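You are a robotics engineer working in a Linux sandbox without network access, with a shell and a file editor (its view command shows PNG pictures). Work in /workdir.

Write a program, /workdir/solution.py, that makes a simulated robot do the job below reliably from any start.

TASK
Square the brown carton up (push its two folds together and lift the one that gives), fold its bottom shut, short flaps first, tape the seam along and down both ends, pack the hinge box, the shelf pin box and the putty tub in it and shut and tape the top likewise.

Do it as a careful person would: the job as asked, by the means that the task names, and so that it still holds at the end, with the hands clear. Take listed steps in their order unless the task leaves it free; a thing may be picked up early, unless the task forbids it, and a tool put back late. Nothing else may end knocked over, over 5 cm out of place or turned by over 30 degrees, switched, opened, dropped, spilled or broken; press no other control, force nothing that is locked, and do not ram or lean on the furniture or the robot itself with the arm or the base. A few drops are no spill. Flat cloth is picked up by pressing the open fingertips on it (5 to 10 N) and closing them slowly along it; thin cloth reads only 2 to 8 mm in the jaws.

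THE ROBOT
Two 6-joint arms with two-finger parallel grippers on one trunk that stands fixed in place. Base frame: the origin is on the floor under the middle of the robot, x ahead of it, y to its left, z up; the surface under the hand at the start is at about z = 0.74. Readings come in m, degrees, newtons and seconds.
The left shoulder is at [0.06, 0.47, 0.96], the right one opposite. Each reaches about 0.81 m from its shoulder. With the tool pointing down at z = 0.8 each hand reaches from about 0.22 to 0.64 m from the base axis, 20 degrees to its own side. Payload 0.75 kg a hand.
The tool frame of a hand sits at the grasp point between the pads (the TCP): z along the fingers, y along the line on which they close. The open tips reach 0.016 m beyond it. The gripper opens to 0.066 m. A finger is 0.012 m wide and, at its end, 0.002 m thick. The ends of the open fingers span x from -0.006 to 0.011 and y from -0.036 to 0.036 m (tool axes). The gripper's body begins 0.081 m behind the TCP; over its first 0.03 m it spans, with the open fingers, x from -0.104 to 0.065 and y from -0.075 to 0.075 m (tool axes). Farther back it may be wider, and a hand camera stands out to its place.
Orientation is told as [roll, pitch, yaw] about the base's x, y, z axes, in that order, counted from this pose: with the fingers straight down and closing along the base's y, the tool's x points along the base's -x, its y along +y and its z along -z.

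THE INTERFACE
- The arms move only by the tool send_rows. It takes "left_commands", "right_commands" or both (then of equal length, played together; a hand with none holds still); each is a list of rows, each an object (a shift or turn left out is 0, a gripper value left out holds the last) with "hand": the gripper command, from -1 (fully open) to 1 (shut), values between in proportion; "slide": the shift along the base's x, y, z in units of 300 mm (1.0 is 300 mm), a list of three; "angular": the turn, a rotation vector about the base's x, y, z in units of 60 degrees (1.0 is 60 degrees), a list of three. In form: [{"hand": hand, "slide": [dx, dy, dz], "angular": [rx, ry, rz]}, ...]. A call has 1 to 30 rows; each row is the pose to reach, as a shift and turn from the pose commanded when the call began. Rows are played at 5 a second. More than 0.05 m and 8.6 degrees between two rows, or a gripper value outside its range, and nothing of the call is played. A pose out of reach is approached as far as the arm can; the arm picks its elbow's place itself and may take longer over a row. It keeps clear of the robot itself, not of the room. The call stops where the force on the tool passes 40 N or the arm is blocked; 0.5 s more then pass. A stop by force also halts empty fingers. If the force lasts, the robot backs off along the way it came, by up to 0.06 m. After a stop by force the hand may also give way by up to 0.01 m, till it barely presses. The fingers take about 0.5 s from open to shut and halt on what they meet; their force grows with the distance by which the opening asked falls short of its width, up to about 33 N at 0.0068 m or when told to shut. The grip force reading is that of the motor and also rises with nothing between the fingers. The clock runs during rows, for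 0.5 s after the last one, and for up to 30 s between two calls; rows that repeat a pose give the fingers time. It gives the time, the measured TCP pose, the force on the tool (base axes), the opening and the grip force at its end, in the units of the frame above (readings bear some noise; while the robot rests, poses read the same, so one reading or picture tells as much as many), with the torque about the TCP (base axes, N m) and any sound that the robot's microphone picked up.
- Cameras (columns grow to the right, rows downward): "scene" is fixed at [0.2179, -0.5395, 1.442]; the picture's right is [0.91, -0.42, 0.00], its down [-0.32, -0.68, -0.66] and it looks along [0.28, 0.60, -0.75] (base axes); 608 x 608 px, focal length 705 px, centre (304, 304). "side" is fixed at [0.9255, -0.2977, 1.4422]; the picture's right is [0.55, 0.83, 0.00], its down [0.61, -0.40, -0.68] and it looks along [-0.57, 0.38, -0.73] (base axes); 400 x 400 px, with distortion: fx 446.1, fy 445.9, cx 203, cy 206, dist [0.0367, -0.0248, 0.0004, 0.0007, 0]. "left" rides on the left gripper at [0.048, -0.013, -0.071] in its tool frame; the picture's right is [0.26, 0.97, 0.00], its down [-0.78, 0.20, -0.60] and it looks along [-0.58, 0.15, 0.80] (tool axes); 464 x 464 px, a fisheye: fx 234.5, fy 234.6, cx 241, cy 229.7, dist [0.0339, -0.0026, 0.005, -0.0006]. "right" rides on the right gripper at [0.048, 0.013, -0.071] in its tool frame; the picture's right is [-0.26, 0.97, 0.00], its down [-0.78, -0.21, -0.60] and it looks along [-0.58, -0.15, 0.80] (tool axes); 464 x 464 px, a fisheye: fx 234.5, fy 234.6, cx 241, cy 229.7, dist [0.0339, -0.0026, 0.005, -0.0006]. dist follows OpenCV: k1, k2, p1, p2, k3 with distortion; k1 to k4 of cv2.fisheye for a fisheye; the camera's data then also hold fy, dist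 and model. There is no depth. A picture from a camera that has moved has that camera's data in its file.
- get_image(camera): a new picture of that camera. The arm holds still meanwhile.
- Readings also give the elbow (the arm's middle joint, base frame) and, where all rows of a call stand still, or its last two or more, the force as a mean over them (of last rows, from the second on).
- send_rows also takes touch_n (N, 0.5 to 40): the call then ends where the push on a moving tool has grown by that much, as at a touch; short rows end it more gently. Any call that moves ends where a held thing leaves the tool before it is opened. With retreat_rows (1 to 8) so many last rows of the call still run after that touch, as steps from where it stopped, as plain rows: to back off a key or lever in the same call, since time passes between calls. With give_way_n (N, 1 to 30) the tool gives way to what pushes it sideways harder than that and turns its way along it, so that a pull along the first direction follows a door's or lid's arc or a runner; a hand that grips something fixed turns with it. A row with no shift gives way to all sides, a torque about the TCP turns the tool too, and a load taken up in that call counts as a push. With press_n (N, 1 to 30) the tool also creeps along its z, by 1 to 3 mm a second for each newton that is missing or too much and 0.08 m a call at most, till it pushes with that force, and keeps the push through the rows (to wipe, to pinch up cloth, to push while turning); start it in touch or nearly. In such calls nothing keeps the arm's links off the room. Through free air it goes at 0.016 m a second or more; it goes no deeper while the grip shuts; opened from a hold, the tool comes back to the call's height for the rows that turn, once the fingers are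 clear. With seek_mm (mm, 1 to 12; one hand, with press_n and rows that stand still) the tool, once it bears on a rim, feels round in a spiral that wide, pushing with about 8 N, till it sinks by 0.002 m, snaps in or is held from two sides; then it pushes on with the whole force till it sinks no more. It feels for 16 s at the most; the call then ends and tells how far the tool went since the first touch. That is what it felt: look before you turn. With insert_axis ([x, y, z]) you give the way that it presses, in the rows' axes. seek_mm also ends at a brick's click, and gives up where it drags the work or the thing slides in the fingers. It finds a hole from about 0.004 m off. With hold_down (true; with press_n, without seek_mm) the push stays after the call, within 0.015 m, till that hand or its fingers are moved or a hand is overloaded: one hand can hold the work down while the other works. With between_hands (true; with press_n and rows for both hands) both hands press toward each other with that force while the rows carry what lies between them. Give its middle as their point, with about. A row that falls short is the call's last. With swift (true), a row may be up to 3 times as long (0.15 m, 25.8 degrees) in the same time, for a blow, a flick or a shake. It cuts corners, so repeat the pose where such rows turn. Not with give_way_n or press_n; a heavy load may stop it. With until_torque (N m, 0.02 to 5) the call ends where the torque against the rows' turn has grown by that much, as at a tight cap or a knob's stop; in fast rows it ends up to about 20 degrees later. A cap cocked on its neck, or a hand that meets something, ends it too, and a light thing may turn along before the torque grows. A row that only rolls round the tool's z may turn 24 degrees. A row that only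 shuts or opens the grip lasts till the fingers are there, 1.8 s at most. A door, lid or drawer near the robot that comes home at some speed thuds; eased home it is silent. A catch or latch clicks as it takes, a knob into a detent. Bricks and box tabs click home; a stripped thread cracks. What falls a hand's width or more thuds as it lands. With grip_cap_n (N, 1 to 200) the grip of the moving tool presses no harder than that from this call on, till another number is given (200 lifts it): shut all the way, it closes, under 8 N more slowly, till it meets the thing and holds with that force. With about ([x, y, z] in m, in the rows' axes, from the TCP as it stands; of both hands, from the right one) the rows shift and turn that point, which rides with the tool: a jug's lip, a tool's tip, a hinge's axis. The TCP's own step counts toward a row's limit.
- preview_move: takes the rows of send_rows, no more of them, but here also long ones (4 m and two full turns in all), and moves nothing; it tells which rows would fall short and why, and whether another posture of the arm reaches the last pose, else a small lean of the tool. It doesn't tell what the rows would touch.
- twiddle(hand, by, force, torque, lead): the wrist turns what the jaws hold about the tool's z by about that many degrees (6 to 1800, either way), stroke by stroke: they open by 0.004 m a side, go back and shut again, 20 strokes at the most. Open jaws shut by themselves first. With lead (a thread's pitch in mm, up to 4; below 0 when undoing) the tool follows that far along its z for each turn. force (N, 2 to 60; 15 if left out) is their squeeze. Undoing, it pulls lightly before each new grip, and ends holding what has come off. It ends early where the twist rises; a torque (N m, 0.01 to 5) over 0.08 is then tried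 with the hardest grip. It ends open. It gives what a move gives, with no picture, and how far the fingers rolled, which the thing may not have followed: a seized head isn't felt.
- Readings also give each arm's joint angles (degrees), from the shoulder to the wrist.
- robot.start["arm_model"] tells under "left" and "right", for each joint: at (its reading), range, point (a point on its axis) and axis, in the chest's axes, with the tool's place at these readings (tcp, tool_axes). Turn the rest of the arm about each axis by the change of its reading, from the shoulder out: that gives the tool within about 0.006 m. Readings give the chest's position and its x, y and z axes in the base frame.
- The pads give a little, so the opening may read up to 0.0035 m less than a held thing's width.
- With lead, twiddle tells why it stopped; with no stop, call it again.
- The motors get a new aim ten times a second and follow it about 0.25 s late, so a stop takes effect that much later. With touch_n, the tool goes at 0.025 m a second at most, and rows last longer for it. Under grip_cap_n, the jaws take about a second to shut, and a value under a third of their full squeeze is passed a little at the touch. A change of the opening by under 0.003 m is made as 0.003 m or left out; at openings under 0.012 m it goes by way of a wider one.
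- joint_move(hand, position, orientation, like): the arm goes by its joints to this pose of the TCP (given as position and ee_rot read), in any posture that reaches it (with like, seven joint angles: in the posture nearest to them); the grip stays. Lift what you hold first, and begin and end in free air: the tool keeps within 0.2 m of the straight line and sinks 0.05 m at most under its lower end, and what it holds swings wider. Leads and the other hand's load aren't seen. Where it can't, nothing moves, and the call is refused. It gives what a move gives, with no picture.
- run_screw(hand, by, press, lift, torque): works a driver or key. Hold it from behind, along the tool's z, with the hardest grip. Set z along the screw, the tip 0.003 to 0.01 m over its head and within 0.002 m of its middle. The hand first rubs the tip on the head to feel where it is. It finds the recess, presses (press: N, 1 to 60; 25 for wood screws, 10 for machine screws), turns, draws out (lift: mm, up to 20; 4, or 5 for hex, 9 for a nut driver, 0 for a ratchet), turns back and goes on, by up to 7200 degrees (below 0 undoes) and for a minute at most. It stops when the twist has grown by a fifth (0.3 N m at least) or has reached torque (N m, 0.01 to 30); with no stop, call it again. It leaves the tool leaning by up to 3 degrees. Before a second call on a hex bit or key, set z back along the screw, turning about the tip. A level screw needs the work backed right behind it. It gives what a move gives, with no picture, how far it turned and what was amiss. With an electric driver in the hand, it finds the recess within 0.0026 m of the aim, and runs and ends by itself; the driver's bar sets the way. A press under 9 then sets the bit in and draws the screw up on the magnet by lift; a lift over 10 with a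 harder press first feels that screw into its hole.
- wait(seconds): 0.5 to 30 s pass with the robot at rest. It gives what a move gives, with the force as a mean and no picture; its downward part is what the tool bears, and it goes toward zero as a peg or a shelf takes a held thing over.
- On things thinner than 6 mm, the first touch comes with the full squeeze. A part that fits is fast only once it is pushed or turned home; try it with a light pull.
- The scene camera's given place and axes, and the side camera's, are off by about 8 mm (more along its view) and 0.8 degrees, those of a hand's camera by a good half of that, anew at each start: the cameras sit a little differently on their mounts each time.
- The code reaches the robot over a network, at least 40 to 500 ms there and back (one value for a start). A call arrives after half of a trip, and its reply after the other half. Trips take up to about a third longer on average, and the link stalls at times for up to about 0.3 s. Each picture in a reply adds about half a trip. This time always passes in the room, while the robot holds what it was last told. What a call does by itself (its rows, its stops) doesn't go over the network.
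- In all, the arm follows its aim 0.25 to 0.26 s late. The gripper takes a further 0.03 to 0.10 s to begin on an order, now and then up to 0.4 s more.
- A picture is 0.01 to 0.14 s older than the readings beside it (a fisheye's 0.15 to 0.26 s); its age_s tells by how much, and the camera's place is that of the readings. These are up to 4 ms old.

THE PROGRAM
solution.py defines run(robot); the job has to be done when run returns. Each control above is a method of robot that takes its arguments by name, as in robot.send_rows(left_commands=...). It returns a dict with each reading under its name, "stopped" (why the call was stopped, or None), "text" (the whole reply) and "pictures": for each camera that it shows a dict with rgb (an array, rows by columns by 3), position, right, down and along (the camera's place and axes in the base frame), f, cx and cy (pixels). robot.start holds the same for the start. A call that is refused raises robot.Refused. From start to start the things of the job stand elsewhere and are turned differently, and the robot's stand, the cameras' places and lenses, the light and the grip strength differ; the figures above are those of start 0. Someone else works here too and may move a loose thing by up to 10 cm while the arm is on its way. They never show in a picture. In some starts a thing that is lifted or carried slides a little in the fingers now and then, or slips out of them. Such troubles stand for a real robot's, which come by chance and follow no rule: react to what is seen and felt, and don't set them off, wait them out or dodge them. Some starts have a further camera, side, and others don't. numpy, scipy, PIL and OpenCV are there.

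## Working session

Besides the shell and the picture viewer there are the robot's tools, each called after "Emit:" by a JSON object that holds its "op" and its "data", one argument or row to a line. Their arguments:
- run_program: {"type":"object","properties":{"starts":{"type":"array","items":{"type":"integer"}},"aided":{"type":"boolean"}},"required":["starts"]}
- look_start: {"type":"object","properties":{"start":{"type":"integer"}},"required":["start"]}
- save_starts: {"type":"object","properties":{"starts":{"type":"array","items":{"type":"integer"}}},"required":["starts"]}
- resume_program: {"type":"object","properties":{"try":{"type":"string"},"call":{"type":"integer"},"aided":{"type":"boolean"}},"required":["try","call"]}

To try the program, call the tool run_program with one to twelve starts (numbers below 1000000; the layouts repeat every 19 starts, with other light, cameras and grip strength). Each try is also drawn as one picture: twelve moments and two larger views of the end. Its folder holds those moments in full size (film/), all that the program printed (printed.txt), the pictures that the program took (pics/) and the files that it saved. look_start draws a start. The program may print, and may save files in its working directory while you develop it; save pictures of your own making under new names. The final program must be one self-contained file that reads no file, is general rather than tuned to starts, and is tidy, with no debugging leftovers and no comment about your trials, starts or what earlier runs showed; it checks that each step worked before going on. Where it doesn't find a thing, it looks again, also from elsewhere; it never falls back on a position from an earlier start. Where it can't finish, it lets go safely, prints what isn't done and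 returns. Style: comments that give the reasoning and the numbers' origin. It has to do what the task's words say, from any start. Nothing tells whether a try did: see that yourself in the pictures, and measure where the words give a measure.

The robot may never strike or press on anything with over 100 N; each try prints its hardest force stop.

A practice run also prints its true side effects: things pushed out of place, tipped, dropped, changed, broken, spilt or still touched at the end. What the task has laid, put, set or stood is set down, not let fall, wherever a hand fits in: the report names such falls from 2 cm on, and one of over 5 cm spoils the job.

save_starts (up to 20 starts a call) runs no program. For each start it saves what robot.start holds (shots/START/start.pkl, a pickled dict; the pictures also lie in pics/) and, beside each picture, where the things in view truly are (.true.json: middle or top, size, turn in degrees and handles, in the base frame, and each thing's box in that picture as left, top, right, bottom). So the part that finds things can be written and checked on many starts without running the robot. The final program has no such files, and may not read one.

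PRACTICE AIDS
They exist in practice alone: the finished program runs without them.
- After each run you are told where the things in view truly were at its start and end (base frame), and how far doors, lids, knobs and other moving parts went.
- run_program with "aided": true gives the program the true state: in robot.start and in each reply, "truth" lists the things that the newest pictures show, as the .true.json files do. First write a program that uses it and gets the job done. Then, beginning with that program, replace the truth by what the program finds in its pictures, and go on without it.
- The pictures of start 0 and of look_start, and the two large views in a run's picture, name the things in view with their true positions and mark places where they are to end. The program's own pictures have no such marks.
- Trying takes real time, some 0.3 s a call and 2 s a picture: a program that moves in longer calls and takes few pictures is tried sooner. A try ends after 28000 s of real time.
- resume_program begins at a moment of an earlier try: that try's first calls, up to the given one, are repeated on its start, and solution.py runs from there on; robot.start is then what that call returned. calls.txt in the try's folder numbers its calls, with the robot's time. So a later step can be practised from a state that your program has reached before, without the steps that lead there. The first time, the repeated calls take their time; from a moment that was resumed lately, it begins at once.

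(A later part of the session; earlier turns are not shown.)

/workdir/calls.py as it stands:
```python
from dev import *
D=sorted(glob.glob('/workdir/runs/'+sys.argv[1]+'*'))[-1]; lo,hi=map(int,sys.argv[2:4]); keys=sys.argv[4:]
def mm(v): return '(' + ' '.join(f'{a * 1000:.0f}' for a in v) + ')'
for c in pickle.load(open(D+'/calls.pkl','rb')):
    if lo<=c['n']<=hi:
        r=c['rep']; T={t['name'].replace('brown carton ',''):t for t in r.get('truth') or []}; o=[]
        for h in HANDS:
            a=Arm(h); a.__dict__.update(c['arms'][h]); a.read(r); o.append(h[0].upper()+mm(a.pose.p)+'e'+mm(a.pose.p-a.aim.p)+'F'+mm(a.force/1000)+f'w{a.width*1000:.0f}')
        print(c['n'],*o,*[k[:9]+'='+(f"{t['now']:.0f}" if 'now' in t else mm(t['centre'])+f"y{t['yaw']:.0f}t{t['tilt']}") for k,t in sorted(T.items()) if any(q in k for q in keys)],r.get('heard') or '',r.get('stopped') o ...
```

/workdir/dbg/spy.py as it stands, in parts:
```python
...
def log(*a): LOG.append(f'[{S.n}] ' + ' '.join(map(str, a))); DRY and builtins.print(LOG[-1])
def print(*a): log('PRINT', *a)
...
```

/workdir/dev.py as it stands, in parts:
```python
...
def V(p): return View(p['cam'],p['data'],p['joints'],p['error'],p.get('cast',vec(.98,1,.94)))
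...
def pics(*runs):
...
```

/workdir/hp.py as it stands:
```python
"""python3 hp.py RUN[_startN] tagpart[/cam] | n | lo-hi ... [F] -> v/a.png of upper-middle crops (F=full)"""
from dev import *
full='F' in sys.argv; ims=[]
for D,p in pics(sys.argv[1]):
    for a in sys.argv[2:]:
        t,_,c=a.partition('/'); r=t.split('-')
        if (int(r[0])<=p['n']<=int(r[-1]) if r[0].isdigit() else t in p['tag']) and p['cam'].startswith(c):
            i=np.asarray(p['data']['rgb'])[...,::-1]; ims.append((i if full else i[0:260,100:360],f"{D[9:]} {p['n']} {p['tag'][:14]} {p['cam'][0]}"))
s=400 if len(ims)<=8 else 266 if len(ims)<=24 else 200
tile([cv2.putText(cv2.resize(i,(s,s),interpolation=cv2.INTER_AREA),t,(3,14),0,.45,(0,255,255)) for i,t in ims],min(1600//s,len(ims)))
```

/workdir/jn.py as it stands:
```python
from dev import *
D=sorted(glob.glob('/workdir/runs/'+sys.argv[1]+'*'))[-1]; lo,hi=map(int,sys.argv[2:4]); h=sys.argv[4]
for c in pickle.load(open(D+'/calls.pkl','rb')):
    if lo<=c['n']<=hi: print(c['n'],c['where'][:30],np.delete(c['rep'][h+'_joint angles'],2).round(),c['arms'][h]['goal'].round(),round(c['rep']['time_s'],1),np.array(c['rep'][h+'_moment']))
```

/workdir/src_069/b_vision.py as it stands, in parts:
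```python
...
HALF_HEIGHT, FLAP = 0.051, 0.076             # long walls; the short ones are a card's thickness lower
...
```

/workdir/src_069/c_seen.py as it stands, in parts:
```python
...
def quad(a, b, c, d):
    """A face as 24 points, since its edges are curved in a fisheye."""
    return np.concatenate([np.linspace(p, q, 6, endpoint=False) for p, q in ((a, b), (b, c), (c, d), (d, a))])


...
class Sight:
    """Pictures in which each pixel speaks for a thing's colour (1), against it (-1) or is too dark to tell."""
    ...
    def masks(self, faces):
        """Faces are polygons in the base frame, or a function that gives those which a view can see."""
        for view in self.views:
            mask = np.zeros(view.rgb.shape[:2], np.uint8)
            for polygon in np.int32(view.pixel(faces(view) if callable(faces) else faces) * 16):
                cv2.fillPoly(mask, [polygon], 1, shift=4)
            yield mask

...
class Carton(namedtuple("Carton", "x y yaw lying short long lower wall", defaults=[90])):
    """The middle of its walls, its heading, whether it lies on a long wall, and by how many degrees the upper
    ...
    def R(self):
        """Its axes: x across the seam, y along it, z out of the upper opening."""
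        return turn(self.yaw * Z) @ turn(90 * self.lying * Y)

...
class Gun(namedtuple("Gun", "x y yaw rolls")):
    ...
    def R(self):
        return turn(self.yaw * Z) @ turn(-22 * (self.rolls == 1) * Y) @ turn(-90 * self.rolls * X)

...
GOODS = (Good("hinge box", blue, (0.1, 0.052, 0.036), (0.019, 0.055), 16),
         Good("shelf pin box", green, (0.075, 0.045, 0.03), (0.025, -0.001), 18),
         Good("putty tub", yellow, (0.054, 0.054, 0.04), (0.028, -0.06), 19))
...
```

View /workdir/v/a.png

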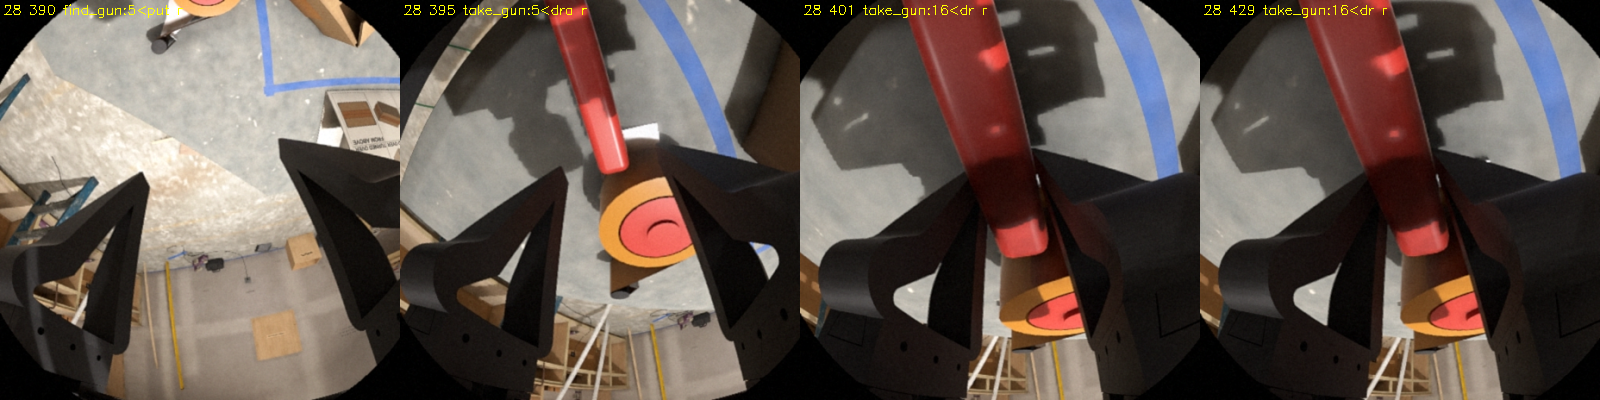

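```bash
cd /workdir && sed -n '/^\[4[4-9][0-9]\]/,$p' runs/069_start27/log.txt | grep -v 'find_gun:6' | cut -c1-220 | head -24; python3 calls.py 069_start27 446 459 gun | cut -c1-4,42-; python3 hp.py 069_start27 460-471 F
```

```text
[440]   roll (0 12) (0 -2 11) 11 slip (4 1 -1) jaw(-0 -2 1)(39 0 -17) M15 head3 tilt-1 rip, rip
[441]   roll (114 12) (-1 120 3) 14 slip (6 -0 -1) jaw(-0 -2 1)(39 -0 -16) M-23 head3 tilt-2 rip, rip, rip
[442]   roll (137 -2) (-0 147 -12) 54 slip (6 1 -4) jaw(1 -2 -0)(38 -1 -15) M-39 head1 tilt-3 
[447]   roll (126 -2) (3 128 -22) 54 slip (5 3 -6) jaw(0 -2 -1)(38 -1 -15) M-75 head1 tilt-4 
[448]   roll (126 -2) (2 127 -23) 54 slip (3 19 -29) jaw(1 -2 -9)(36 -1 -15) M-108 head1 tilt-4 rip
[449]   roll (126 -54) (3 127 -64) 55 slip (4 20 -31) jaw(1 -2 -10)(36 -2 -16) M-90 head1 tilt-3 rip, snap, rip
[450]   roll (126 -40) (-1 131 -57) 32 slip (4 31 -20) jaw(0 -2 -10)(37 -2 -16) M-92 head3 tilt-3 snap
[451]   roll (137 -40) (0 163 -61) 38 slip (5 29 -24) jaw(-0 -1 -10)(37 -2 -16) M-28 head3 tilt-3 
[453]   roll (-170 75) (2 -150 70) -3 slip (9 14 -1) jaw(-3 1 -3)(37 1 -18) M-6 head6 tilt2 
[456] MOVED red tape gun (429 -217 828) (401 -196 769) t 0 lay_gun_down:11<seal:9
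[456] STOP lay_gun_down:11<seal:9 stopped in row 1 (right hand): the held thing left the tool; the commanded pose is now the measured 
[456] PRINT Backing off: stopped in row 1 (right hand): the held thing left the tool; the commanded pose is now the measured one
[471] find_gun:9 (378 -226) -140 r0/4 q0.85 err(-2 -1 0)
[473] KEY drag_gun:3<put_gun_back:11 right hand out of reach, app : row 7 (row 7: joint 6 at its end (1 is at the shoulder); short by 0.026 m and 8.0 degrees)
[473] PRINT Backing off: right hand out of reach, approached as far as the arm can
[489] find_gun:9 (378 -226) -140 r0/4 q0.84 err(-2 -1 -0)
[491] KEY drag_gun:3<put_gun_back:11 right hand out of reach, app : row 7 (row 7: joint 6 at its end (1 is at the shoulder); short by 0.026 m and 8.0 degrees)
[491] PRINT Backing off: right hand out of reach, approached as far as the arm can
[507] find_gun:9 (378 -225) -140 r0/4 q0.84 err(-2 -1 0)
[509] KEY drag_gun:3<put_gun_back:11 right hand out of reach, app : row 7 (row 7: joint 6 at its end (1 is at the shoulder); short by 0.027 m and 8.0 degrees)
[509] PRINT Backing off: right hand out of reach, approached as far as the arm can
[525] find_gun:9 (378 -226) -139 r0/4 q0.84 err(-2 -2 -0)
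[527] KEY drag_gun:3<put_gun_back:11 right hand out of reach, app : row 7 (row 7: joint 6 at its end (1 is at the shoulder); short by 0.027 m and 8.0 degrees)
[527] PRINT Backing off: right hand out of reach, approached as far as the arm can
446 (285 92 842)e(1 -0 -2)F(-1 0 -6)w22 red tape =(233 164 961)y-49t87  
447 (295 80 830)e(4 -4 -14)F(-1 12 -8)w22 red tape =(246 153 948)y-50t86  
448 308 67 852)e(-2 1 -23)F(-3 12 -8)w24 red tape =(246 151 947)y-50t86 rip 
449 310 67 813)e(-0 -0 -10)F(-3 -3 -1)w24 red tape =(245 151 905)y-49t87 rip, snap, rip 
450 311 59 809)e(-6 0 -16)F(-2 13 -8)w24 red tape =(276 112 936)y-50t87 snap 
451 289 84 809)e(-3 -1 -5)F(-0 -9 -2)w24 red tape =(245 147 927)y-49t87  
452 288 86 902)e(-4 2 -16)F(0 5 -8)w24 red tape =(244 151 1020)y-50t87  
453 486 -139 917)e(-1 -1 -4)F(-5 -2 -3)w22 red tape =(522 -165 1054)y97t92  
454 (486 -138 917)e(-1 -0 -3)F(-4 -2 -3)w22 red tape =(522 -165 1054)y95t93  
455 426 -306 768)e(1 -1 2)F(-6 -1 0)w26 red tape =(429 -217 828)y-105t53  
456 7 -307 768)e(-100 56 2)F(3 -0 -1)w0 red tape =(401 -196 769)y-140t0  stopped in row 1 (right hand): the held thing left the tool; the commanded pose is now the measured one
457 R(437 -217 951)e(0 -0 -0)F(2 1 -2)w44 red tape =(401 -196 769)y-140t0  
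458 51 -282 979)e(0 0 7)F(1 0 1)w44 red tape =(401 -196 769)y-140t0  
459 0 -251 1051)e(0 -1 1)F(2 0 -4)w44 red tape =(401 -196 769)y-140t0  
```

View /workdir/v/a.png

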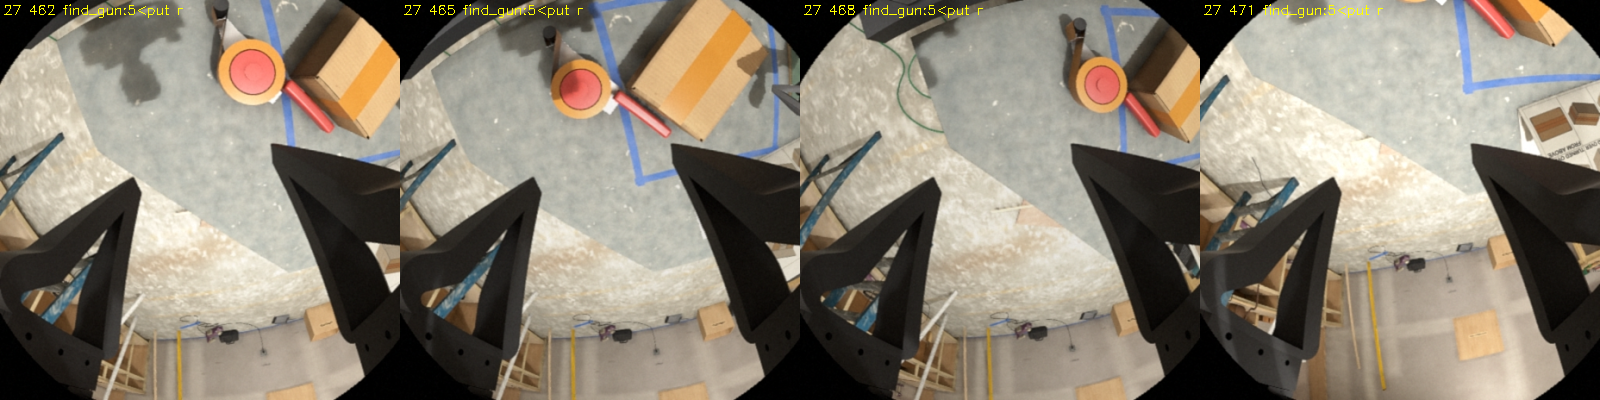

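```bash
cd /workdir; cat t40.py; python3 t40.py 069 | cut -c1-200
```

```text
from dev import *
def mm(v): return '(' + ' '.join(f'{a * 1000:.0f}' for a in v) + ')'
for r in sys.argv[1:]:
 for D in sorted(glob.glob(f'runs/{r}*')):
  print(D[5:])
  for c in pickle.load(open(D+'/calls.pkl','rb')):
    if c['where'].startswith('lay_gun_down'):
        r=c['rep']; T={t['name']:t for t in r.get('truth') or []}
        a=Arm('right'); a.__dict__.update(c['arms']['right']); a.read(r)
        if 'red tape gun' not in T: continue
        g=gun_true(a.pose.R,T); p,R=forward('right',a.joints+a.error[:6]); H=R@DOWN@turn(180*Z)
        print('  ',c['n'],'aim',mm(a.aim.p),'true',mm(g.p-a.aim.p),'jaw',mm(turn_of(H.T@g.R)/1000),mm(g.R.T@(p+TIP*R[:,2]-g.p)+ROLLER),'Fz',round(a.force[2]),'M',round(np.linalg.norm(r['right_moment']),1),'w',round(a.width*1000),r.get('heard') or '')
069_start21
   183 aim (414 -289 763) true (-17 19 -8) jaw (4 5 -1) (33 4 -28) Fz -3 M 0.1 w 22 
   184 aim (512 -284 766) true (-6 -9 4) jaw (-1 -3 -0) (40 3 -23) Fz 0 M 0.2 w 22 
   185 aim (516 -284 765) true (-8 -9 3) jaw (-1 -2 -1) (41 2 -23) Fz 2 M 0.2 w 22 
   450 aim (421 -289 765) true (-21 15 -6) jaw (-1 6 -1) (36 7 -26) Fz -3 M 0.1 w 22 
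   451 aim (516 -284 765) true (-10 -8 3) jaw (-2 -2 -0) (43 3 -23) Fz 11 M 0.4 w 22 
069_start22
   188 aim (416 -294 763) true (-11 20 -3) jaw (-2 4 -1) (37 1 -20) Fz -2 M 0.1 w 22 
   189 aim (530 -318 766) true (0 -2 2) jaw (-1 -2 0) (35 -0 -22) Fz 0 M 0.3 w 22 
   190 aim (535 -319 766) true (-1 -2 4) jaw (-1 -3 0) (35 -0 -21) Fz 14 M 0.5 w 22 
   428 aim (424 -295 765) true (-16 22 -4) jaw (1 5 -1) (38 -0 -20) Fz -3 M 0.1 w 22 
   429 aim (535 -319 766) true (-3 -3 6) jaw (-2 -3 0) (36 0 -22) Fz 14 M 0.4 w 22 
069_start24
   187 aim (422 -300 763) true (-8 17 -1) jaw (-7 6 -2) (38 -2 -27) Fz -3 M 0.2 w 22 
   188 aim (575 -367 764) true (2 -6 4) jaw (-1 -3 1) (32 4 -22) Fz 0 M 0.3 w 22 
   189 aim (581 -369 763) true (0 -5 6) jaw (-2 -3 0) (33 4 -23) Fz 11 M 0.4 w 22 
   426 aim (433 -304 765) true (-12 21 -6) jaw (-2 7 -2) (38 -4 -27) Fz -2 M 0.1 w 22 
   427 aim (581 -369 763) true (-0 -5 6) jaw (-2 -3 0) (33 4 -23) Fz 13 M 0.5 w 22 
069_start27
   198 aim (418 -300 764) true (-5 15 -9) jaw (-3 2 0) (29 0 -17) Fz 1 M 0.2 w 22 
   199 aim (526 -363 766) true (6 -3 6) jaw (-2 -3 -0) (26 -1 -19) Fz 20 M 0.5 w 22 
   455 aim (425 -305 766) true (-67 -38 20) jaw (-22 -33 -31) (28 -51 82) Fz 0 M 0.2 w 26 
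   456 aim (526 -363 766) true (-266 116 3) jaw (39 -65 -53) (79 56 182) Fz -1 M 0.2 w 0 
069_start28
   182 aim (424 -293 763) true (-14 28 -6) jaw (-5 7 -2) (35 2 -20) Fz -2 M 0.1 w 22 
   183 aim (589 -313 765) true (2 0 2) jaw (-1 -3 1) (33 -2 -22) Fz -1 M 0.2 w 22 
   184 aim (604 -315 764) true (0 2 4) jaw (-1 -3 1) (33 -2 -22) Fz 14 M 0.3 w 22 
069_start29
   184 aim (420 -290 763) true (-10 23 -6) jaw (0 6 -2) (35 -2 -24) Fz -3 M 0.2 w 22 
   185 aim (548 -288 768) true (1 -6 1) jaw (-2 -1 -0) (35 2 -23) Fz -4 M 0.1 w 22 
   186 aim (575 -288 765) true (-3 -5 5) jaw (-2 -3 0) (35 2 -23) Fz 12 M 0.3 w 22 
   411 aim (429 -290 765) true (-14 19 -9) jaw (-4 7 -1) (35 -1 -25) Fz -2 M 0.2 w 22 
   412 aim (569 -288 766) true (1 -5 4) jaw (-1 -2 0) (34 2 -23) Fz 0 M 0.2 w 22 
   413 aim (575 -288 765) true (1 -5 3) jaw (-1 -2 -0) (35 1 -23) Fz 1 M 0.2 w 22 
069_start30
   192 aim (422 -299 764) true (-12 35 -11) jaw (-3 8 -2) (30 -3 -17) Fz 0 M 0.2 w 22 
   193 aim (557 -354 766) true (9 2 4) jaw (-2 -3 0) (24 -3 -21) Fz 12 M 0.4 w 22 
   416 aim (431 -303 766) true (-18 22 -11) jaw (-6 6 -2) (29 -2 -19) Fz 2 M 0.3 w 22 
   417 aim (557 -354 766) true (8 3 3) jaw (-3 -2 0) (24 -3 -21) Fz 12 M 0.4 w 22 
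069_start31
   209 aim (423 -301 763) true (-11 14 -9) jaw (-2 3 -1) (28 1 -22) Fz -1 M 0.2 w 22 
   210 aim (567 -374 762) true (9 3 7) jaw (-1 -4 1) (27 1 -21) Fz 1 M 0.2 w 22 
   211 aim (596 -387 762) true (6 3 10) jaw (-1 -4 1) (26 0 -21) Fz 14 M 0.2 w 22 
```

```bash
cd /workdir && sed -n '/^\[2[5-9][0-9]\]/,$p' runs/069_start31/log.txt | cut -c1-260 | head -30; python3 calls.py 069_start31 276 290 hinge | sed 's/ R([^ ]* [^ ]* [^ ]* [^ ]* [^ ]* [^ ]* [^ ]*//' ; python3 jn.py 069_start31 279 286 left
```

```text
[255] tip_over:16 (377 -39) -0  s0 l0 w90 err(-2 1 -0) q0.71 
[263] shift:17 (377 20) -0  s0 l0 w90 err(-1 -1 -1) q0.70 
[267] find_good:3 hinge box (386 340 788) q0.93 err(1 -3 0)
[270] pick_up:2 hinge box (386 340 788) q0.93 err(1 -3 0)
[283] KEY grip:1<put_in:7 left hand out of reach, appr : row 1 (row 1: the arm can't take that pose from this posture; short by 0.0 m and 3.0 degre
[283] PRINT Backing off: left hand out of reach, approached as far as the arm can
[291] pack:21 (378 19) -0  s0 l0 w90 err(-0 -1 -0) q0.73 
[295] find_good:3 hinge box (198 -35 788) q0.51 err(-203 -120 5)
[298] pick_up:2 hinge box (187 29 788) q0.63 err(-214 -56 5)
[298] PRINT Backing off: the hinge box is no longer where it was seen
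[304] pack:21 (378 18) -1  s0 l0 w90 err(-0 -1 -1) q0.72 
[308] find_good:3 hinge box (199 -55 776) q0.45 err(-202 -140 -7)
[309] KEY pick_up:1<pack:11 left hand out of reach, appr : row 21 (row 21: the arm would meet the robot's body; short by 0.013 m and 0.0 degrees)
[309] PRINT Backing off: left hand out of reach, approached as far as the arm can
[309] REFUSED jump:7<withdraw:6 it found no way there; nothing moved
[309] REFUSED jump:7<grip:1 it found no way there; nothing moved
[309] PRINT Gave up, as it found no way there; nothing moved. Not done: pack the hinge box; pack the shelf pin box; pack the putty tub; fold the top shut; tape the top
[309] REFUSED jump:7<withdraw:6 it found no way there; nothing moved
277 L(384 339 981)e(-1 2 0)F(1 -1 -4)w51 hinge box=(386 344 972)y75t0  
278 L(384 339 982)e(-1 2 1)F(1 0 -4)w51 hinge box=(386 344 972)y75t0  
280 L(379 76 972)e(-2 1 -1)F(-4 7 -4)w51 hinge box=(377 80 962)y-176t15  
281 L(380 75 973)e(-1 -0 -1)F(-4 8 -4)w51 hinge box=(378 79 963)y-176t15  
282 L(401 72 790)e(4 -3 11)F(-3 4 12)w51 hinge box=(398 76 779)y-175t14  
283 L(401 72 789)e(4 -3 11)F(1 -1 0)w59 hinge box=(401 85 765)y180t0  
284 L(401 71 789)e(0 -1 0)F(-1 -1 3)w59 hinge box=(401 85 765)y180t0  
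285 L(392 65 1019)e(-1 -0 -1)F(-6 9 -2)w59 hinge box=(401 85 765)y180t0  
286 L(391 64 1019)e(-1 -0 -1)F(3 -6 3)w66 hinge box=(401 85 765)y180t0  
287 L(391 64 1019)e(-1 -0 -1)F(2 -5 2)w66 hinge box=(401 85 765)y180t0  
288 L(391 212 1069)e(1 2 -1)F(6 -2 1)w66 hinge box=(401 85 765)y180t0  
289 L(389 212 1069)e(-1 2 -1)F(6 -2 2)w66 hinge box=(401 85 765)y180t0  
280 put_in:2<pack:18 [ 60.  36.  53. -22.  97.  61.] [ 60.  36.  53. -23.  97.  61.] 506.4 [-0.11  0.   -0.07]
281 settle:8<put_in:3 [ 60.  37.  52. -23.  98.  61.] [ 60.  36.  53. -23.  97.  61.] 507.1 [-0.14  0.   -0.05]
282 put_in:4<pack:18 [ 58.  48.  68. -24.  71.  72.] [ 58.  49.  68. -24.  71.  70.] 511.3 [-0.5  -0.61  0.  ]
283 grip:1<put_in:7 [ 58.  48.  68. -24.  71.  72.] [ 58.  49.  68. -24.  71.  70.] 513.1 [ 0.11 -0.01  0.02]
284 jump:7<withdraw:6 [ 58.  48.  68. -25.  71.  72.] [ 58.  48.  68. -25.  71.  72.] 513.8 [-0.03 -0.09  0.03]
285 withdraw:6<attempt:7 [ 60.  42.  35. -24. 108.  57.] [ 60.  42.  34. -24. 108.  58.] 518.4 [-0.1  -0.03 -0.05]
286 grip:1<pack:20 [ 60.  42.  35. -24. 108.  57.] [ 60.  42.  34. -24. 108.  58.] 520.0 [0.12 0.02 0.09]
```

```bash
cd /workdir; grep -H 'STOP.*left the tool' runs/06[2-9]*/log.txt | sed 's/runs.//; s/.log.txt//; s/the held thing.*//' | cut -c1-120; grep -H 'MOVED' runs/06[2-9]*/log.txt | sed 's/runs.//; s/.log.txt//' | cut -c1-130 | head -50
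```

```text
062_start5:[147] STOP seal:8<main:3 stopped in row 23 (right hand): 
066_start16:[260] STOP pick_up:13<pack:11 stopped in row 6 (left hand): 
066_start16:[389] STOP seal:8<job:17 stopped in row 15 (right hand): 
066_start16:[412] STOP tape:2<seal:9 stopped in row 17 (right hand): 
067_start16:[146] STOP seal:9<job:8 stopped in row 15 (right hand): 
067_start16:[468] STOP tape:2<seal:11 stopped in row 16 (right hand): 
067_start16:[505] STOP jump:7<swing_wrist:4 stopped (right hand): 
067_start16:[563] STOP jump:7<swing_wrist:4 stopped (right hand): 
067_start16:[593] STOP jump:7<swing_wrist:4 stopped (right hand): 
067_start22:[246] STOP pick_up:13<pack:11 stopped in row 6 (left hand): 
067_start24:[583] STOP tape_up_first_end:1<tape:8 stopped in row 7 (right hand): 
067_start24:[584] STOP lift_off:10<seal:12 stopped in row 1 (right hand): 
069_start27:[286] STOP pick_up:13<pack:11 stopped in row 7 (left hand): 
069_start27:[456] STOP lay_gun_down:11<seal:9 stopped in row 1 (right hand): 
069_start28:[374] STOP seal:6<job:17 stopped in row 18 (right hand): 
062_start5:[243] MOVED red tape gun (325 -264 769) (326 -270 769) t 0 shove:9<shift:12
062_start5:[280] MOVED red tape gun (326 -270 769) (330 -272 769) t 0 overlook:1<find_carton:3
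064_start8:[226] MOVED red tape gun (302 -219 789) (300 -239 787) t 90 shove:9<shift:15
064_start8:[233] MOVED red tape gun (300 -239 787) (294 -238 786) t 90 carry:3<tip_over:15
064_start8:[235] MOVED red tape gun (294 -238 786) (289 -236 788) t 90 carry:6<tip_over:15
064_start8:[237] MOVED red tape gun (289 -236 788) (294 -235 787) t 90 carry:8<tip_over:15
064_start8:[242] MOVED red tape gun (294 -235 787) (332 -241 793) t 90 carry:3<tip_over:15
064_start8:[244] MOVED red tape gun (332 -241 793) (331 -246 789) t 90 withdraw:6<attempt:7
064_start8:[249] MOVED red tape gun (331 -246 789) (341 -246 798) t 91 carry:3<tip_over:15
064_start8:[252] MOVED red tape gun (341 -246 798) (340 -239 789) t 90 withdraw:6<attempt:7
064_start8:[257] MOVED red tape gun (340 -239 789) (344 -235 792) t 95 carry:3<tip_over:15
064_start8:[258] MOVED red tape gun (344 -235 792) (342 -237 789) t 90 withdraw:6<attempt:7
064_start9:[447] MOVED putty tub (350 381 772) (442 395 772) t 0 pick_up:6<pack:5
066_start12:[341] MOVED putty tub (557 309 772) (511 339 772) t 0 pick_up:1<pack:11
066_start12:[342] MOVED putty tub (511 339 772) (489 354 772) t 0 pause:1<pick_up:2
066_start16:[389] MOVED red tape gun (388 -295 770) (355 -248 769) t 0 seal:8<job:17
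066_start16:[412] MOVED red tape gun (440 -365 898) (573 -291 789) t 90 tape:2<seal:9
067_start16:[146] MOVED red tape gun (387 -293 769) (342 -251 769) t 0 seal:9<job:8
067_start16:[333] MOVED shelf pin box (448 410 767) (355 438 767) t 0 pause:1<pick_up:2
067_start16:[468] MOVED red tape gun (439 -364 898) (492 -457 767) t 174 tape:2<seal:11
067_start16:[507] MOVED red tape gun (341 -271 768) (337 -267 767) t 174 find_gun:4<fetch_gun:3
067_start16:[513] MOVED red tape gun (337 -267 767) (334 -263 767) t 175 find_gun:4<fetch_gun:3
067_start16:[517] MOVED red tape gun (334 -263 767) (331 -260 767) t 175 pause:1<find_gun:5
067_start16:[520] MOVED red tape gun (331 -260 767) (327 -257 767) t 174 right_gun:4<fetch_gun:8
067_start16:[569] MOVED red tape gun (339 -416 768) (334 -415 767) t 176 pause:1<find_gun:5
067_start16:[574] MOVED red tape gun (334 -415 767) (330 -413 767) t 176 find_gun:4<fetch_gun:3
067_start16:[577] MOVED red tape gun (330 -413 767) (325 -411 767) t 175 jump:7<swing_wrist:4
067_start16:[628] MOVED red tape gun (336 -370 767) (332 -369 767) t 176 find_gun:4<fetch_gun:3
067_start16:[633] MOVED red tape gun (332 -369 767) (328 -367 767) t 175 find_gun:5<fetch_gun:3
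067_start16:[636] MOVED red tape gun (328 -367 767) (324 -366 768) t 174 find_gun:5<fetch_gun:3
067_start20:[235] MOVED hinge box (431 383 770) (428 380 770) t 0 pick_up:1<pack:11
067_start20:[236] MOVED hinge box (428 380 770) (411 360 770) t 0 pause:1<pick_up:2
068_start16:[505] MOVED red tape gun (417 -344 797) (424 -355 789) t 90 grip:1<roll_gun_over:10
068_start16:[506] MOVED red tape gun (424 -355 789) (416 -362 789) t 90 roll_gun_over:11<put_gun_back:9
068_start16:[541] MOVED red tape gun (410 -305 791) (407 -297 769) t 0 grip:1<roll_gun_over:10
068_start16:[542] MOVED red tape gun (407 -297 769) (409 -304 769) t 0 roll_gun_over:11<put_gun_back:9
069_start27:[286] MOVED shelf pin box (339 366 767) (343 368 767) t 0 pick_up:13<pack:11
069_start27:[456] MOVED red tape gun (429 -217 828) (401 -196 769) t 0 lay_gun_down:11<seal:9
069_start28:[374] MOVED red tape gun (457 -313 771) (357 -244 769) t 0 seal:6<job:17
```

```bash
cd /workdir && cat t39.py; python3 - <<'E'
from dev import *
for D,p in pics('069_start30'):
    if 225<p['n']<330: print(p['n'],p['cam'],p['tag'], list(p.keys()) if p['n']<235 else '')
E
```

```text
from dev import *
import dev
from multiprocessing import Pool
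cv2.setNumThreads(1)
A=pics(*sys.argv[2:]); P=[(A[i][0],A[i-1][1],A[i][1]) for i in range(len(A)) if 'guesses' in A[i][1] and 'overlook' in A[i][1]['tag']]
def card2(rgb):
    w=warmth(rgb); return np.minimum((w-.12)/.07,np.maximum(0,(.46-w)/.07))
if sys.argv[1]=='2': dev.card=card2
def one(i):
    D,a,b=P[i]; c,q=fit_carton([V(a),V(b)],[Carton(*g) for g in b['guesses']]); T=b['truth']; S=a['seen']|b['seen']
    w=[T[k]['centre'] for k in (('brown carton','back wall') if {'brown carton','back wall'}<=S else ('left wall','right wall'))]
    e=np.linalg.norm(np.mean(w,0)[:2]-c[:2])*1000
    up='top' if c.lower else 'bottom'
    L=min(T[f'{s} {up} flap']['now'] for s in('front','back')); Sh=min(T[f'{s} {up} flap']['now'] for s in('left','right'))
    return D[1:].replace('_start','_'),b['n'],c.lying,round(e) if c.wall>70 else 0,c.long,round(L),c.short,round(Sh),round(float(q),2)
R=Pool(2).map(one,range(len(P)))
print(len(R),'q',np.percentile([r[8] for r in R],[2,10,50]),'err',np.percentile([r[3] for r in R],[50,90,98]))
for r in R:
    if r[3]>12 or r[8]<.53 or not r[2] and (abs(r[4]-r[5])>11 or r[5]<12 and abs(r[6]-r[7])>15): print(*r[:2],*r[3:],end='; ')
226 left overlook:3<find_carton:3 ['n', 'tag', 'cam', 'data', 'joints', 'error', 'cast', 'truth', 'seen', 'poses']
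227 right overlook:3<find_carton:3 ['n', 'tag', 'cam', 'data', 'joints', 'error', 'cast', 'truth', 'seen', 'poses', 'guesses']
237 left overlook:3<find_carton:3 
238 right overlook:3<find_carton:3 
242 left find_good:3<pack:5 
245 left pick_up:2<pack:11 
251 left pick_up:10<pack:11 
254 right pack:15<job:13 
263 left overlook:3<find_carton:3 
264 right overlook:3<find_carton:3 
268 left find_good:3<pack:5 
271 left pick_up:2<pack:11 
276 left pick_up:10<pack:11 
279 right pack:15<job:13 
290 left overlook:3<find_carton:3 
291 right overlook:3<find_carton:3 
295 left find_good:3<pack:5 
298 left pick_up:2<pack:11 
303 left pick_up:10<pack:11 
306 right pack:15<job:13 
317 left overlook:3<find_carton:3 
318 right overlook:3<find_carton:3 
325 left overlook:3<find_carton:3 
326 right overlook:3<find_carton:3 
```

```bash
cd /workdir && cat > t43.py <<'E'
from dev import *
A=pics(*sys.argv[1:]); R={g.name:([],[]) for g in GOODS}
def count(views, carton, good):
    mouth = carton.rim + quad(*[(0.065 * x, 0.095 * y, FLAP) for x, y in ((1, 1), (1, -1), (-1, -1), (-1, 1))]) @ carton.R.T
    sight = Sight(views, lambda rgb: good.colour(rgb / np.maximum(rgb.max(2, keepdims=True), 0.2)))
    return int(sum(np.sum(vote[mask > 0] > 0.5) for vote, mask in zip(sight.votes, sight.masks(mouth[None]))))
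for i,(D,b) in enumerate(A):
    if 'guesses' in b and 'overlook' in b['tag']:
        c=Carton(*b['guesses'][0]); T=b['truth']
        if c.lying or not c.lower or c.short>20: continue
        m=np.mean([T[k]['centre'] for k in ('left wall','right wall')],0); c=c._replace(x=m[0],y=m[1]); vs=[V(A[i-1][1]),V(b)]
        for g in GOODS:
            ins=np.all(np.abs(np.array(T[g.name]['centre'])-m)[:2]<(.075,.11))
            R[g.name][int(ins)].append((count(vs,c,g),D[1:].replace('_start','_'),b['n']))
for k,(o,i) in R.items(): print(k,'\n out',len(o),sorted(o)[-4:],'\n in',len(i),sorted(i)[:4],np.median([x[0] for x in i]))
E
python3 t43.py 065 066 067 069
```

```text
hinge box 
 out 31 [(2, '66_12', 274), (2, '67_26', 235), (6, '66_18', 221), (11, '66_17', 226)] 
 in 84 [(533, '65_8', 283), (534, '65_8', 309), (535, '67_26', 327), (537, '65_8', 260)] 626.0
shelf pin box 
 out 61 [(0, '69_31', 255), (0, '69_31', 263), (0, '69_31', 291), (0, '69_31', 304)] 
 in 54 [(133, '65_10', 285), (141, '66_12', 336), (147, '65_8', 283), (147, '66_18', 300)] 217.5
putty tub 
 out 87 [(125, '69_27', 322), (129, '67_16', 374), (138, '67_23', 277), (144, '65_10', 285)] 
 in 28 [(175, '69_30', 318), (202, '67_26', 319), (229, '66_12', 377), (238, '66_11', 304)] 296.0
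```

```bash
cd /workdir && sed -i 's/np.sum(vote\[mask > 0\] > 0.5)/np.sum(cv2.erode(vote, None)[mask > 0] > 0.5)/' t43.py && python3 t43.py 065 066 067 069; python3 hp.py 065_start10 284-285 309-313
```

```text
hinge box 
 out 31 [(0, '69_30', 238), (0, '69_31', 255), (0, '69_31', 263), (1, '66_17', 226)] 
 in 84 [(201, '65_8', 283), (204, '65_8', 260), (204, '65_8', 309), (212, '67_26', 327)] 276.0
shelf pin box 
 out 61 [(0, '69_31', 255), (0, '69_31', 263), (0, '69_31', 291), (0, '69_31', 304)] 
 in 54 [(17, '65_10', 285), (19, '67_16', 374), (22, '66_12', 336), (23, '66_18', 300)] 46.5
putty tub 
 out 87 [(2, '66_17', 279), (4, '67_16', 374), (18, '67_23', 277), (20, '65_10', 285)] 
 in 28 [(33, '69_30', 318), (59, '66_12', 377), (64, '67_26', 319), (75, '65_10', 309)] 112.0
```

View /workdir/v/a.png

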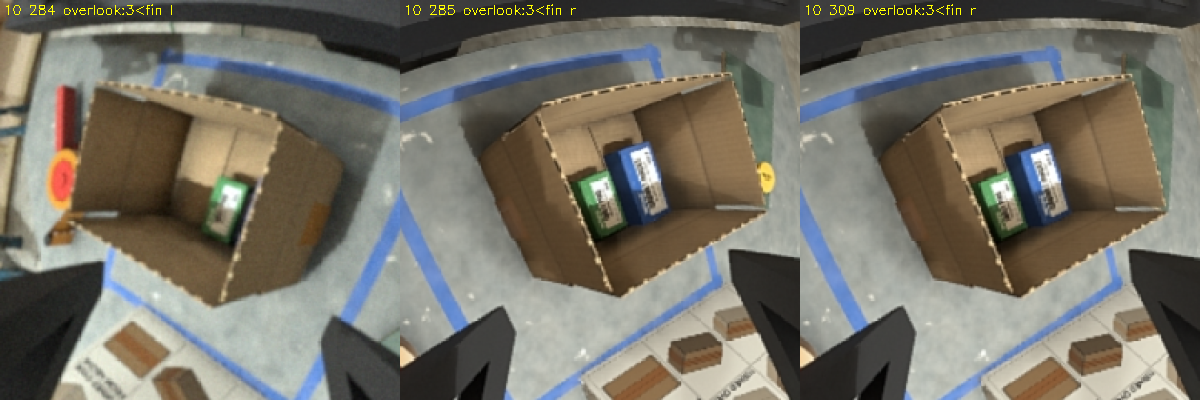

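```bash
cd /workdir && python3 - <<'E'
import re,glob,numpy as np,collections
R=collections.defaultdict(list)
for f in glob.glob('runs/06[4-9]*/log.txt'):
    for l in open(f):
        m=re.search(r'(find_good|pick_up):\d+ (hinge|shelf|putty).* q([\d.-]+) err\((\S+) (\S+) ',l)
        if m: R[m[1],m[2],np.hypot(int(m[4]),int(m[5]))<20].append(float(m[3]))
for k,v in sorted(R.items()): print(k,len(v),sorted(v)[:6],np.median(v))
E
cat dbg/spy.py | head -120
```

```text
('find_good', 'hinge', np.False_) 2 [0.45, 0.51] 0.48
('find_good', 'hinge', np.True_) 62 [0.58, 0.58, 0.58, 0.59, 0.8, 0.8] 0.885
('find_good', 'putty', np.True_) 61 [0.66, 0.66, 0.67, 0.68, 0.69, 0.7] 0.77
('find_good', 'shelf', np.True_) 63 [0.75, 0.84, 0.84, 0.85, 0.85, 0.86] 0.89
('pick_up', 'hinge', np.False_) 1 [0.63] 0.63
('pick_up', 'hinge', np.True_) 30 [0.8, 0.84, 0.85, 0.86, 0.87, 0.87] 0.92
('pick_up', 'putty', np.True_) 29 [0.66, 0.77, 0.79, 0.8, 0.8, 0.8] 0.87
('pick_up', 'shelf', np.True_) 31 [0.66, 0.74, 0.75, 0.75, 0.81, 0.81] 0.89
# ---- development only
import pickle, sys, builtins, traceback
for _k, _v in list(globals().items()):
    if isinstance(_v, type) and _v.__module__ == __name__: _v.__module__ = 'builtins'; setattr(builtins, _k, _v)
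np.set_printoptions(precision=3, suppress=True, linewidth=170)
LOG = []; DRY = False
def log(*a): LOG.append(f'[{S.n}] ' + ' '.join(map(str, a))); DRY and builtins.print(LOG[-1])
def print(*a): log('PRINT', *a)
def where(k=1):
    f = sys._getframe(); out = []
    while f:
        if f.f_globals is globals() and f.f_code.co_name not in ('f', 'w', 'move', 'call', 'where', 'note', 'both', 'look', '<genexpr>', 'roll', '<lambda>') and f.f_code.co_name[0] != '_': out.append(f'{f.f_code.co_name}:{f.f_lineno - f.f_code.co_firstlineno}')
        f = f.f_back
    return '<'.join(out[:k])
class Spy:
    def __init__(s, robot):
        s.r = robot; s.start = robot.start; s.Refused = robot.Refused; s.n = 0; s.truth = {}; s.seen = set(); s.pics = []; s.calls = []; s.body = None; s.heard = []; s.rest = {}
    def note(s, rep):
        T = {t['name'].replace('brown carton ', ''): t for t in rep.get('truth') or []}
        if T: s.truth.update(T); s.seen = set(T)
        for k, h in (('red tape gun', 'right'), ('returns board', ''), *((g.name, 'left') for g in GOODS)):
            if k in T:
                c = vec(*T[k]['centre']); held = h and .015 < rep.get(h + '_width', s.body.arms[h].width if s.body else 1) < .056 and (h == 'right' or np.linalg.norm(c - s.body.arms[h].reading[0]) < .25)
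                boxed = h == 'left' and 'inside' in s.truth and np.linalg.norm((c - s.truth['inside']['top'])[:2]) < .13
                if k in s.rest and np.linalg.norm(c - s.rest[k]) > .004 and not held and not boxed: log('MOVED', k, mm(s.rest[k]), mm(c), 't', T[k].get('tilt'), where(2))
                if k not in s.rest or np.linalg.norm(c - s.rest[k]) > .004: s.rest[k] = c
    def __getattr__(s, name):
        def f(**kw):
            try: rep = getattr(s.r, name)(**kw)
            except s.Refused as e: log('REFUSED', where(2), e); raise
            s.n += 1; s.note(rep)
            if rep.get('stopped'): log('STOP', where(2), rep['stopped'][:100])
            if rep.get('heard'): s.heard.append(rep['heard'])
            for k in rep:
                if k not in s.start and k not in ('taken', 'stops so far', 'heard') and not k.startswith('stopped') and 'mean force' not in k and 'joints allow' not in k: log('KEY', where(2), k[:28], ':', str(rep[k])[:90])
            if name == 'get_image':
                c = kw['camera']; a = s.body.arms.get(c)
                s.pics.append(dict(n=s.n, tag=where(2), cam=c, data={k: v for k, v in rep['pictures'][c].items() if k != 'rgb'}, joints=a and a.joints, error=a and a.error, cast=a and a.cast, truth=dict(s.truth), seen=s.seen, poses={h: a.pose for h, a in s.body.arms.items()}))
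            elif 'left_position' in rep:
                s.calls.append(dict(n=s.n, where=where(2), rep={k: v for k, v in rep.items() if k not in ('pictures', 'text')}, arms={h: dict(a.__dict__) for h, a in s.body.arms.items()}))
            return rep
        return f
def mm(v): return '(' + ' '.join(f'{a * 1000:.0f}' for a in v) + ')'
def i3(v): return mm(np.array(v) / 1000)
def state():
    T = {k: S.truth[k] for k in S.seen}; out = []
    for n, t in sorted(T.items(), key=lambda a: a[0].split()[::-1]):
        if 'flap' in n and min(abs(t['now']), abs(t['now'] - 91)) > 1.5: out.append(''.join(w[0] for w in n.split()[:2]).upper() + f"={t['now']:.0f}")
    w = [t['now'] if n != 'back wall' else 180 - t['now'] for n, t in T.items() if 'wall' in n]
    if w and abs(w[0] - 90) > 1.5: out.append(f'W={w[0]:.0f}')
    h = S.heard; S.heard = []
    return ' '.join(out + h)
def st(tag='', hs=HANDS):
    log(tag, ' '.join(h[0].upper() + mm(a.pose[0]) + 'e' + mm(a.pose[0] - a.aim[0]) + 'F' + i3(a.force) for h, a in S.body.arms.items() if h in hs), state())
def mark(name, **more):
    if not DRY: pickle.dump(dict(n=S.n, arms={h: dict(a.__dict__) for h, a in S.body.arms.items()}, truth=S.truth, **more), open(f'mark_{name}.pkl', 'wb'))
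def gun_true(G0):
    t=S.truth['red tape gun']; c=np.array(t['centre']); h=np.array(t['handles'][0])
    def res(x):
        G=turn(x)@G0
        return np.r_[(G@vec(0.0931,0.0176,0)-(c-h))*1000, wrap(atan2(G[1,0],G[0,0])-t['yaw'])*math.hypot(G[0,0],G[1,0])*1.5, (acos(G[2,2])-t['tilt'])*1.5, x*0.005]
    G=turn(least_squares(res,np.ones(3)).x)@G0
    return Pose((h+c-G@vec(0.0931,0.0176,0))/2+G@vec(.2346,-.033,0),G)
def true_carton(c):
    T = S.truth; w = [T[k]['centre'] for k in ('brown carton', 'back wall')] if {'brown carton', 'back wall'} <= S.seen else [T[k]['centre'] for k in ('left wall', 'right wall')]
    if c.wall < 80 and 'left wall' in T: w = [T[k]['pivot'] for k in ('front top flap', 'front bottom flap')]
    return c.at((*np.mean(w, 0)[:2], c.yaw + wrap(T.get('brown carton', T.get('inside'))['yaw'] - 90 - c.yaw, 180)))
def after(name):
    def deco(hook):
        fn = globals()[name]
        def w(*a, **k):
            out = fn(*a, **k)
            try: DRY or hook(out, *a)
            except Exception as e: S.truth and log('hook', name, repr(e))
            return out
        globals()[name] = w
    return deco
def _carton(c):
    return f'{mm(c[:2])} {c.yaw:.0f} {"lying" if c.lying else ""} s{c.short} l{c.long} w{c.wall:.0f}' + (' err' + i3(np.subtract(c[:3], true_carton(c)[:3]) * (1000, 1000, 1)) if S.truth else '')
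@after('survey')
def _(c, b): log('flat', _carton(c), *[i3(a.error[:6]) for a in b.arms.values()])
@after('fit_carton')
def _(out, views, guesses): S.pics[-1]['guesses'] = [tuple(g) for g in guesses]; mark(S.n, c=out[0]); log(where(2).split('<')[1], _carton(out[0]), f'q{out[1]:.2f}', state())
@after('fit_lying_gun')
def _(out, views, ways): g = out[0]; log(where(), mm(g[:2]), round(g.yaw), f'r{g.rolls}/{len(views)}', f'q{out[1]:.2f}', 'err' + mm(g.p - gun_true(g.R).p) if S.truth else '')
@after('fit_held_gun')
def _(out, v, tips): g = out[0]; log('   ', where(2).split('<')[1], 'gun moved', mm(g.R.T @ (g.p - S.body.right.pose.p)), f'q{out[1]:.2f}', 'err' + mm(g.R.T @ (g.p - gun_true(g.R).p)) if S.truth else '')
@after('fit_good')
def _(out, views, g): log(where(), g.name, mm(out[0].p), f'q{out[1]:.2f}', 'err' + mm(out[0].p - S.truth[g.name]['centre'] - g.size[2] / 2 * Z) if S.truth else '')
@after('on_tape')
def _(out, v, c, spots): S.pics[-1]['carton'] = tuple(c); out.all() or log('BARE', v.hand, ''.join('.#'[int(k)] for k in out))
def _goods(c): return ' '.join(f"{k[:5]}{mm(c.R.T @ (vec(*t['centre']) - vec(c.x, c.y, 0)))}t{t.get('tilt')}" for k, t in S.truth.items() if k in S.seen and k in [g.name for g in GOODS] and abs(t['centre'][1] - c.y) < .15)
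@after('lies_inside')
def _(out, views, c, g): log('inside', out, _goods(c))
@after('pack')
def _(out, b, c, bench, g): log('packed', _goods(true_carton(out)))
@after('roll')
def _(out, b, c, *stn):
    a = b.right; t = gun_true(a.pose.R) if S.truth else a.pose; G = c.R.T @ t.R
    if S.truth: c = true_carton(c)
    log('  roll', mm(stn[-1][:2]), mm(c.R.T @ (t.p - c.rim - .002 * Z)), round(atan2(-G[1, 0], -G[2, 0])), 'slip', mm(c.R.T @ (t.p - a.pose.p)), jaws(c), state())
def jaws(c=None):
    if not S.truth: return ''
    a = S.body.right; p, R = forward('right', a.joints + a.error[:6]); g = gun_true(a.pose.R); H = R @ DOWN @ turn(180 * Z)
    out = 'jaw' + i3(turn_of(H.T @ g.R)) + mm(g.R.T @ (p + TIP * R[:, 2] - g.p) + ROLLER) + f" M{(H.T @ S.calls[-1]['rep']['right_moment'])[2] * 100:.0f}"
    if c: c = true_carton(c); z = c.R.T @ g.R[:, 2]; out += f' head{atan2(-z[1], -z[0]):.0f} tilt{atan2(-z[2], -z[0]):.0f}'
    return out
_offset = Sight.offset
def _o(s, *a):
    q = _offset(s, *a)
    if q > .007: log('  offset', where(), f'{q * 1000:.0f}')
    return q
Sight.offset = _o
_contrast = Sight.contrast
def _c(s, *a):
    q = _contrast(s, *a)
    if q < .62 and where().split(':')[0] in ('reach_folds', 'tape', 'survey'): log('  check', where(), f'{q:.2f}')
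    return q
Sight.contrast = _c
_init = Body.__init__
```

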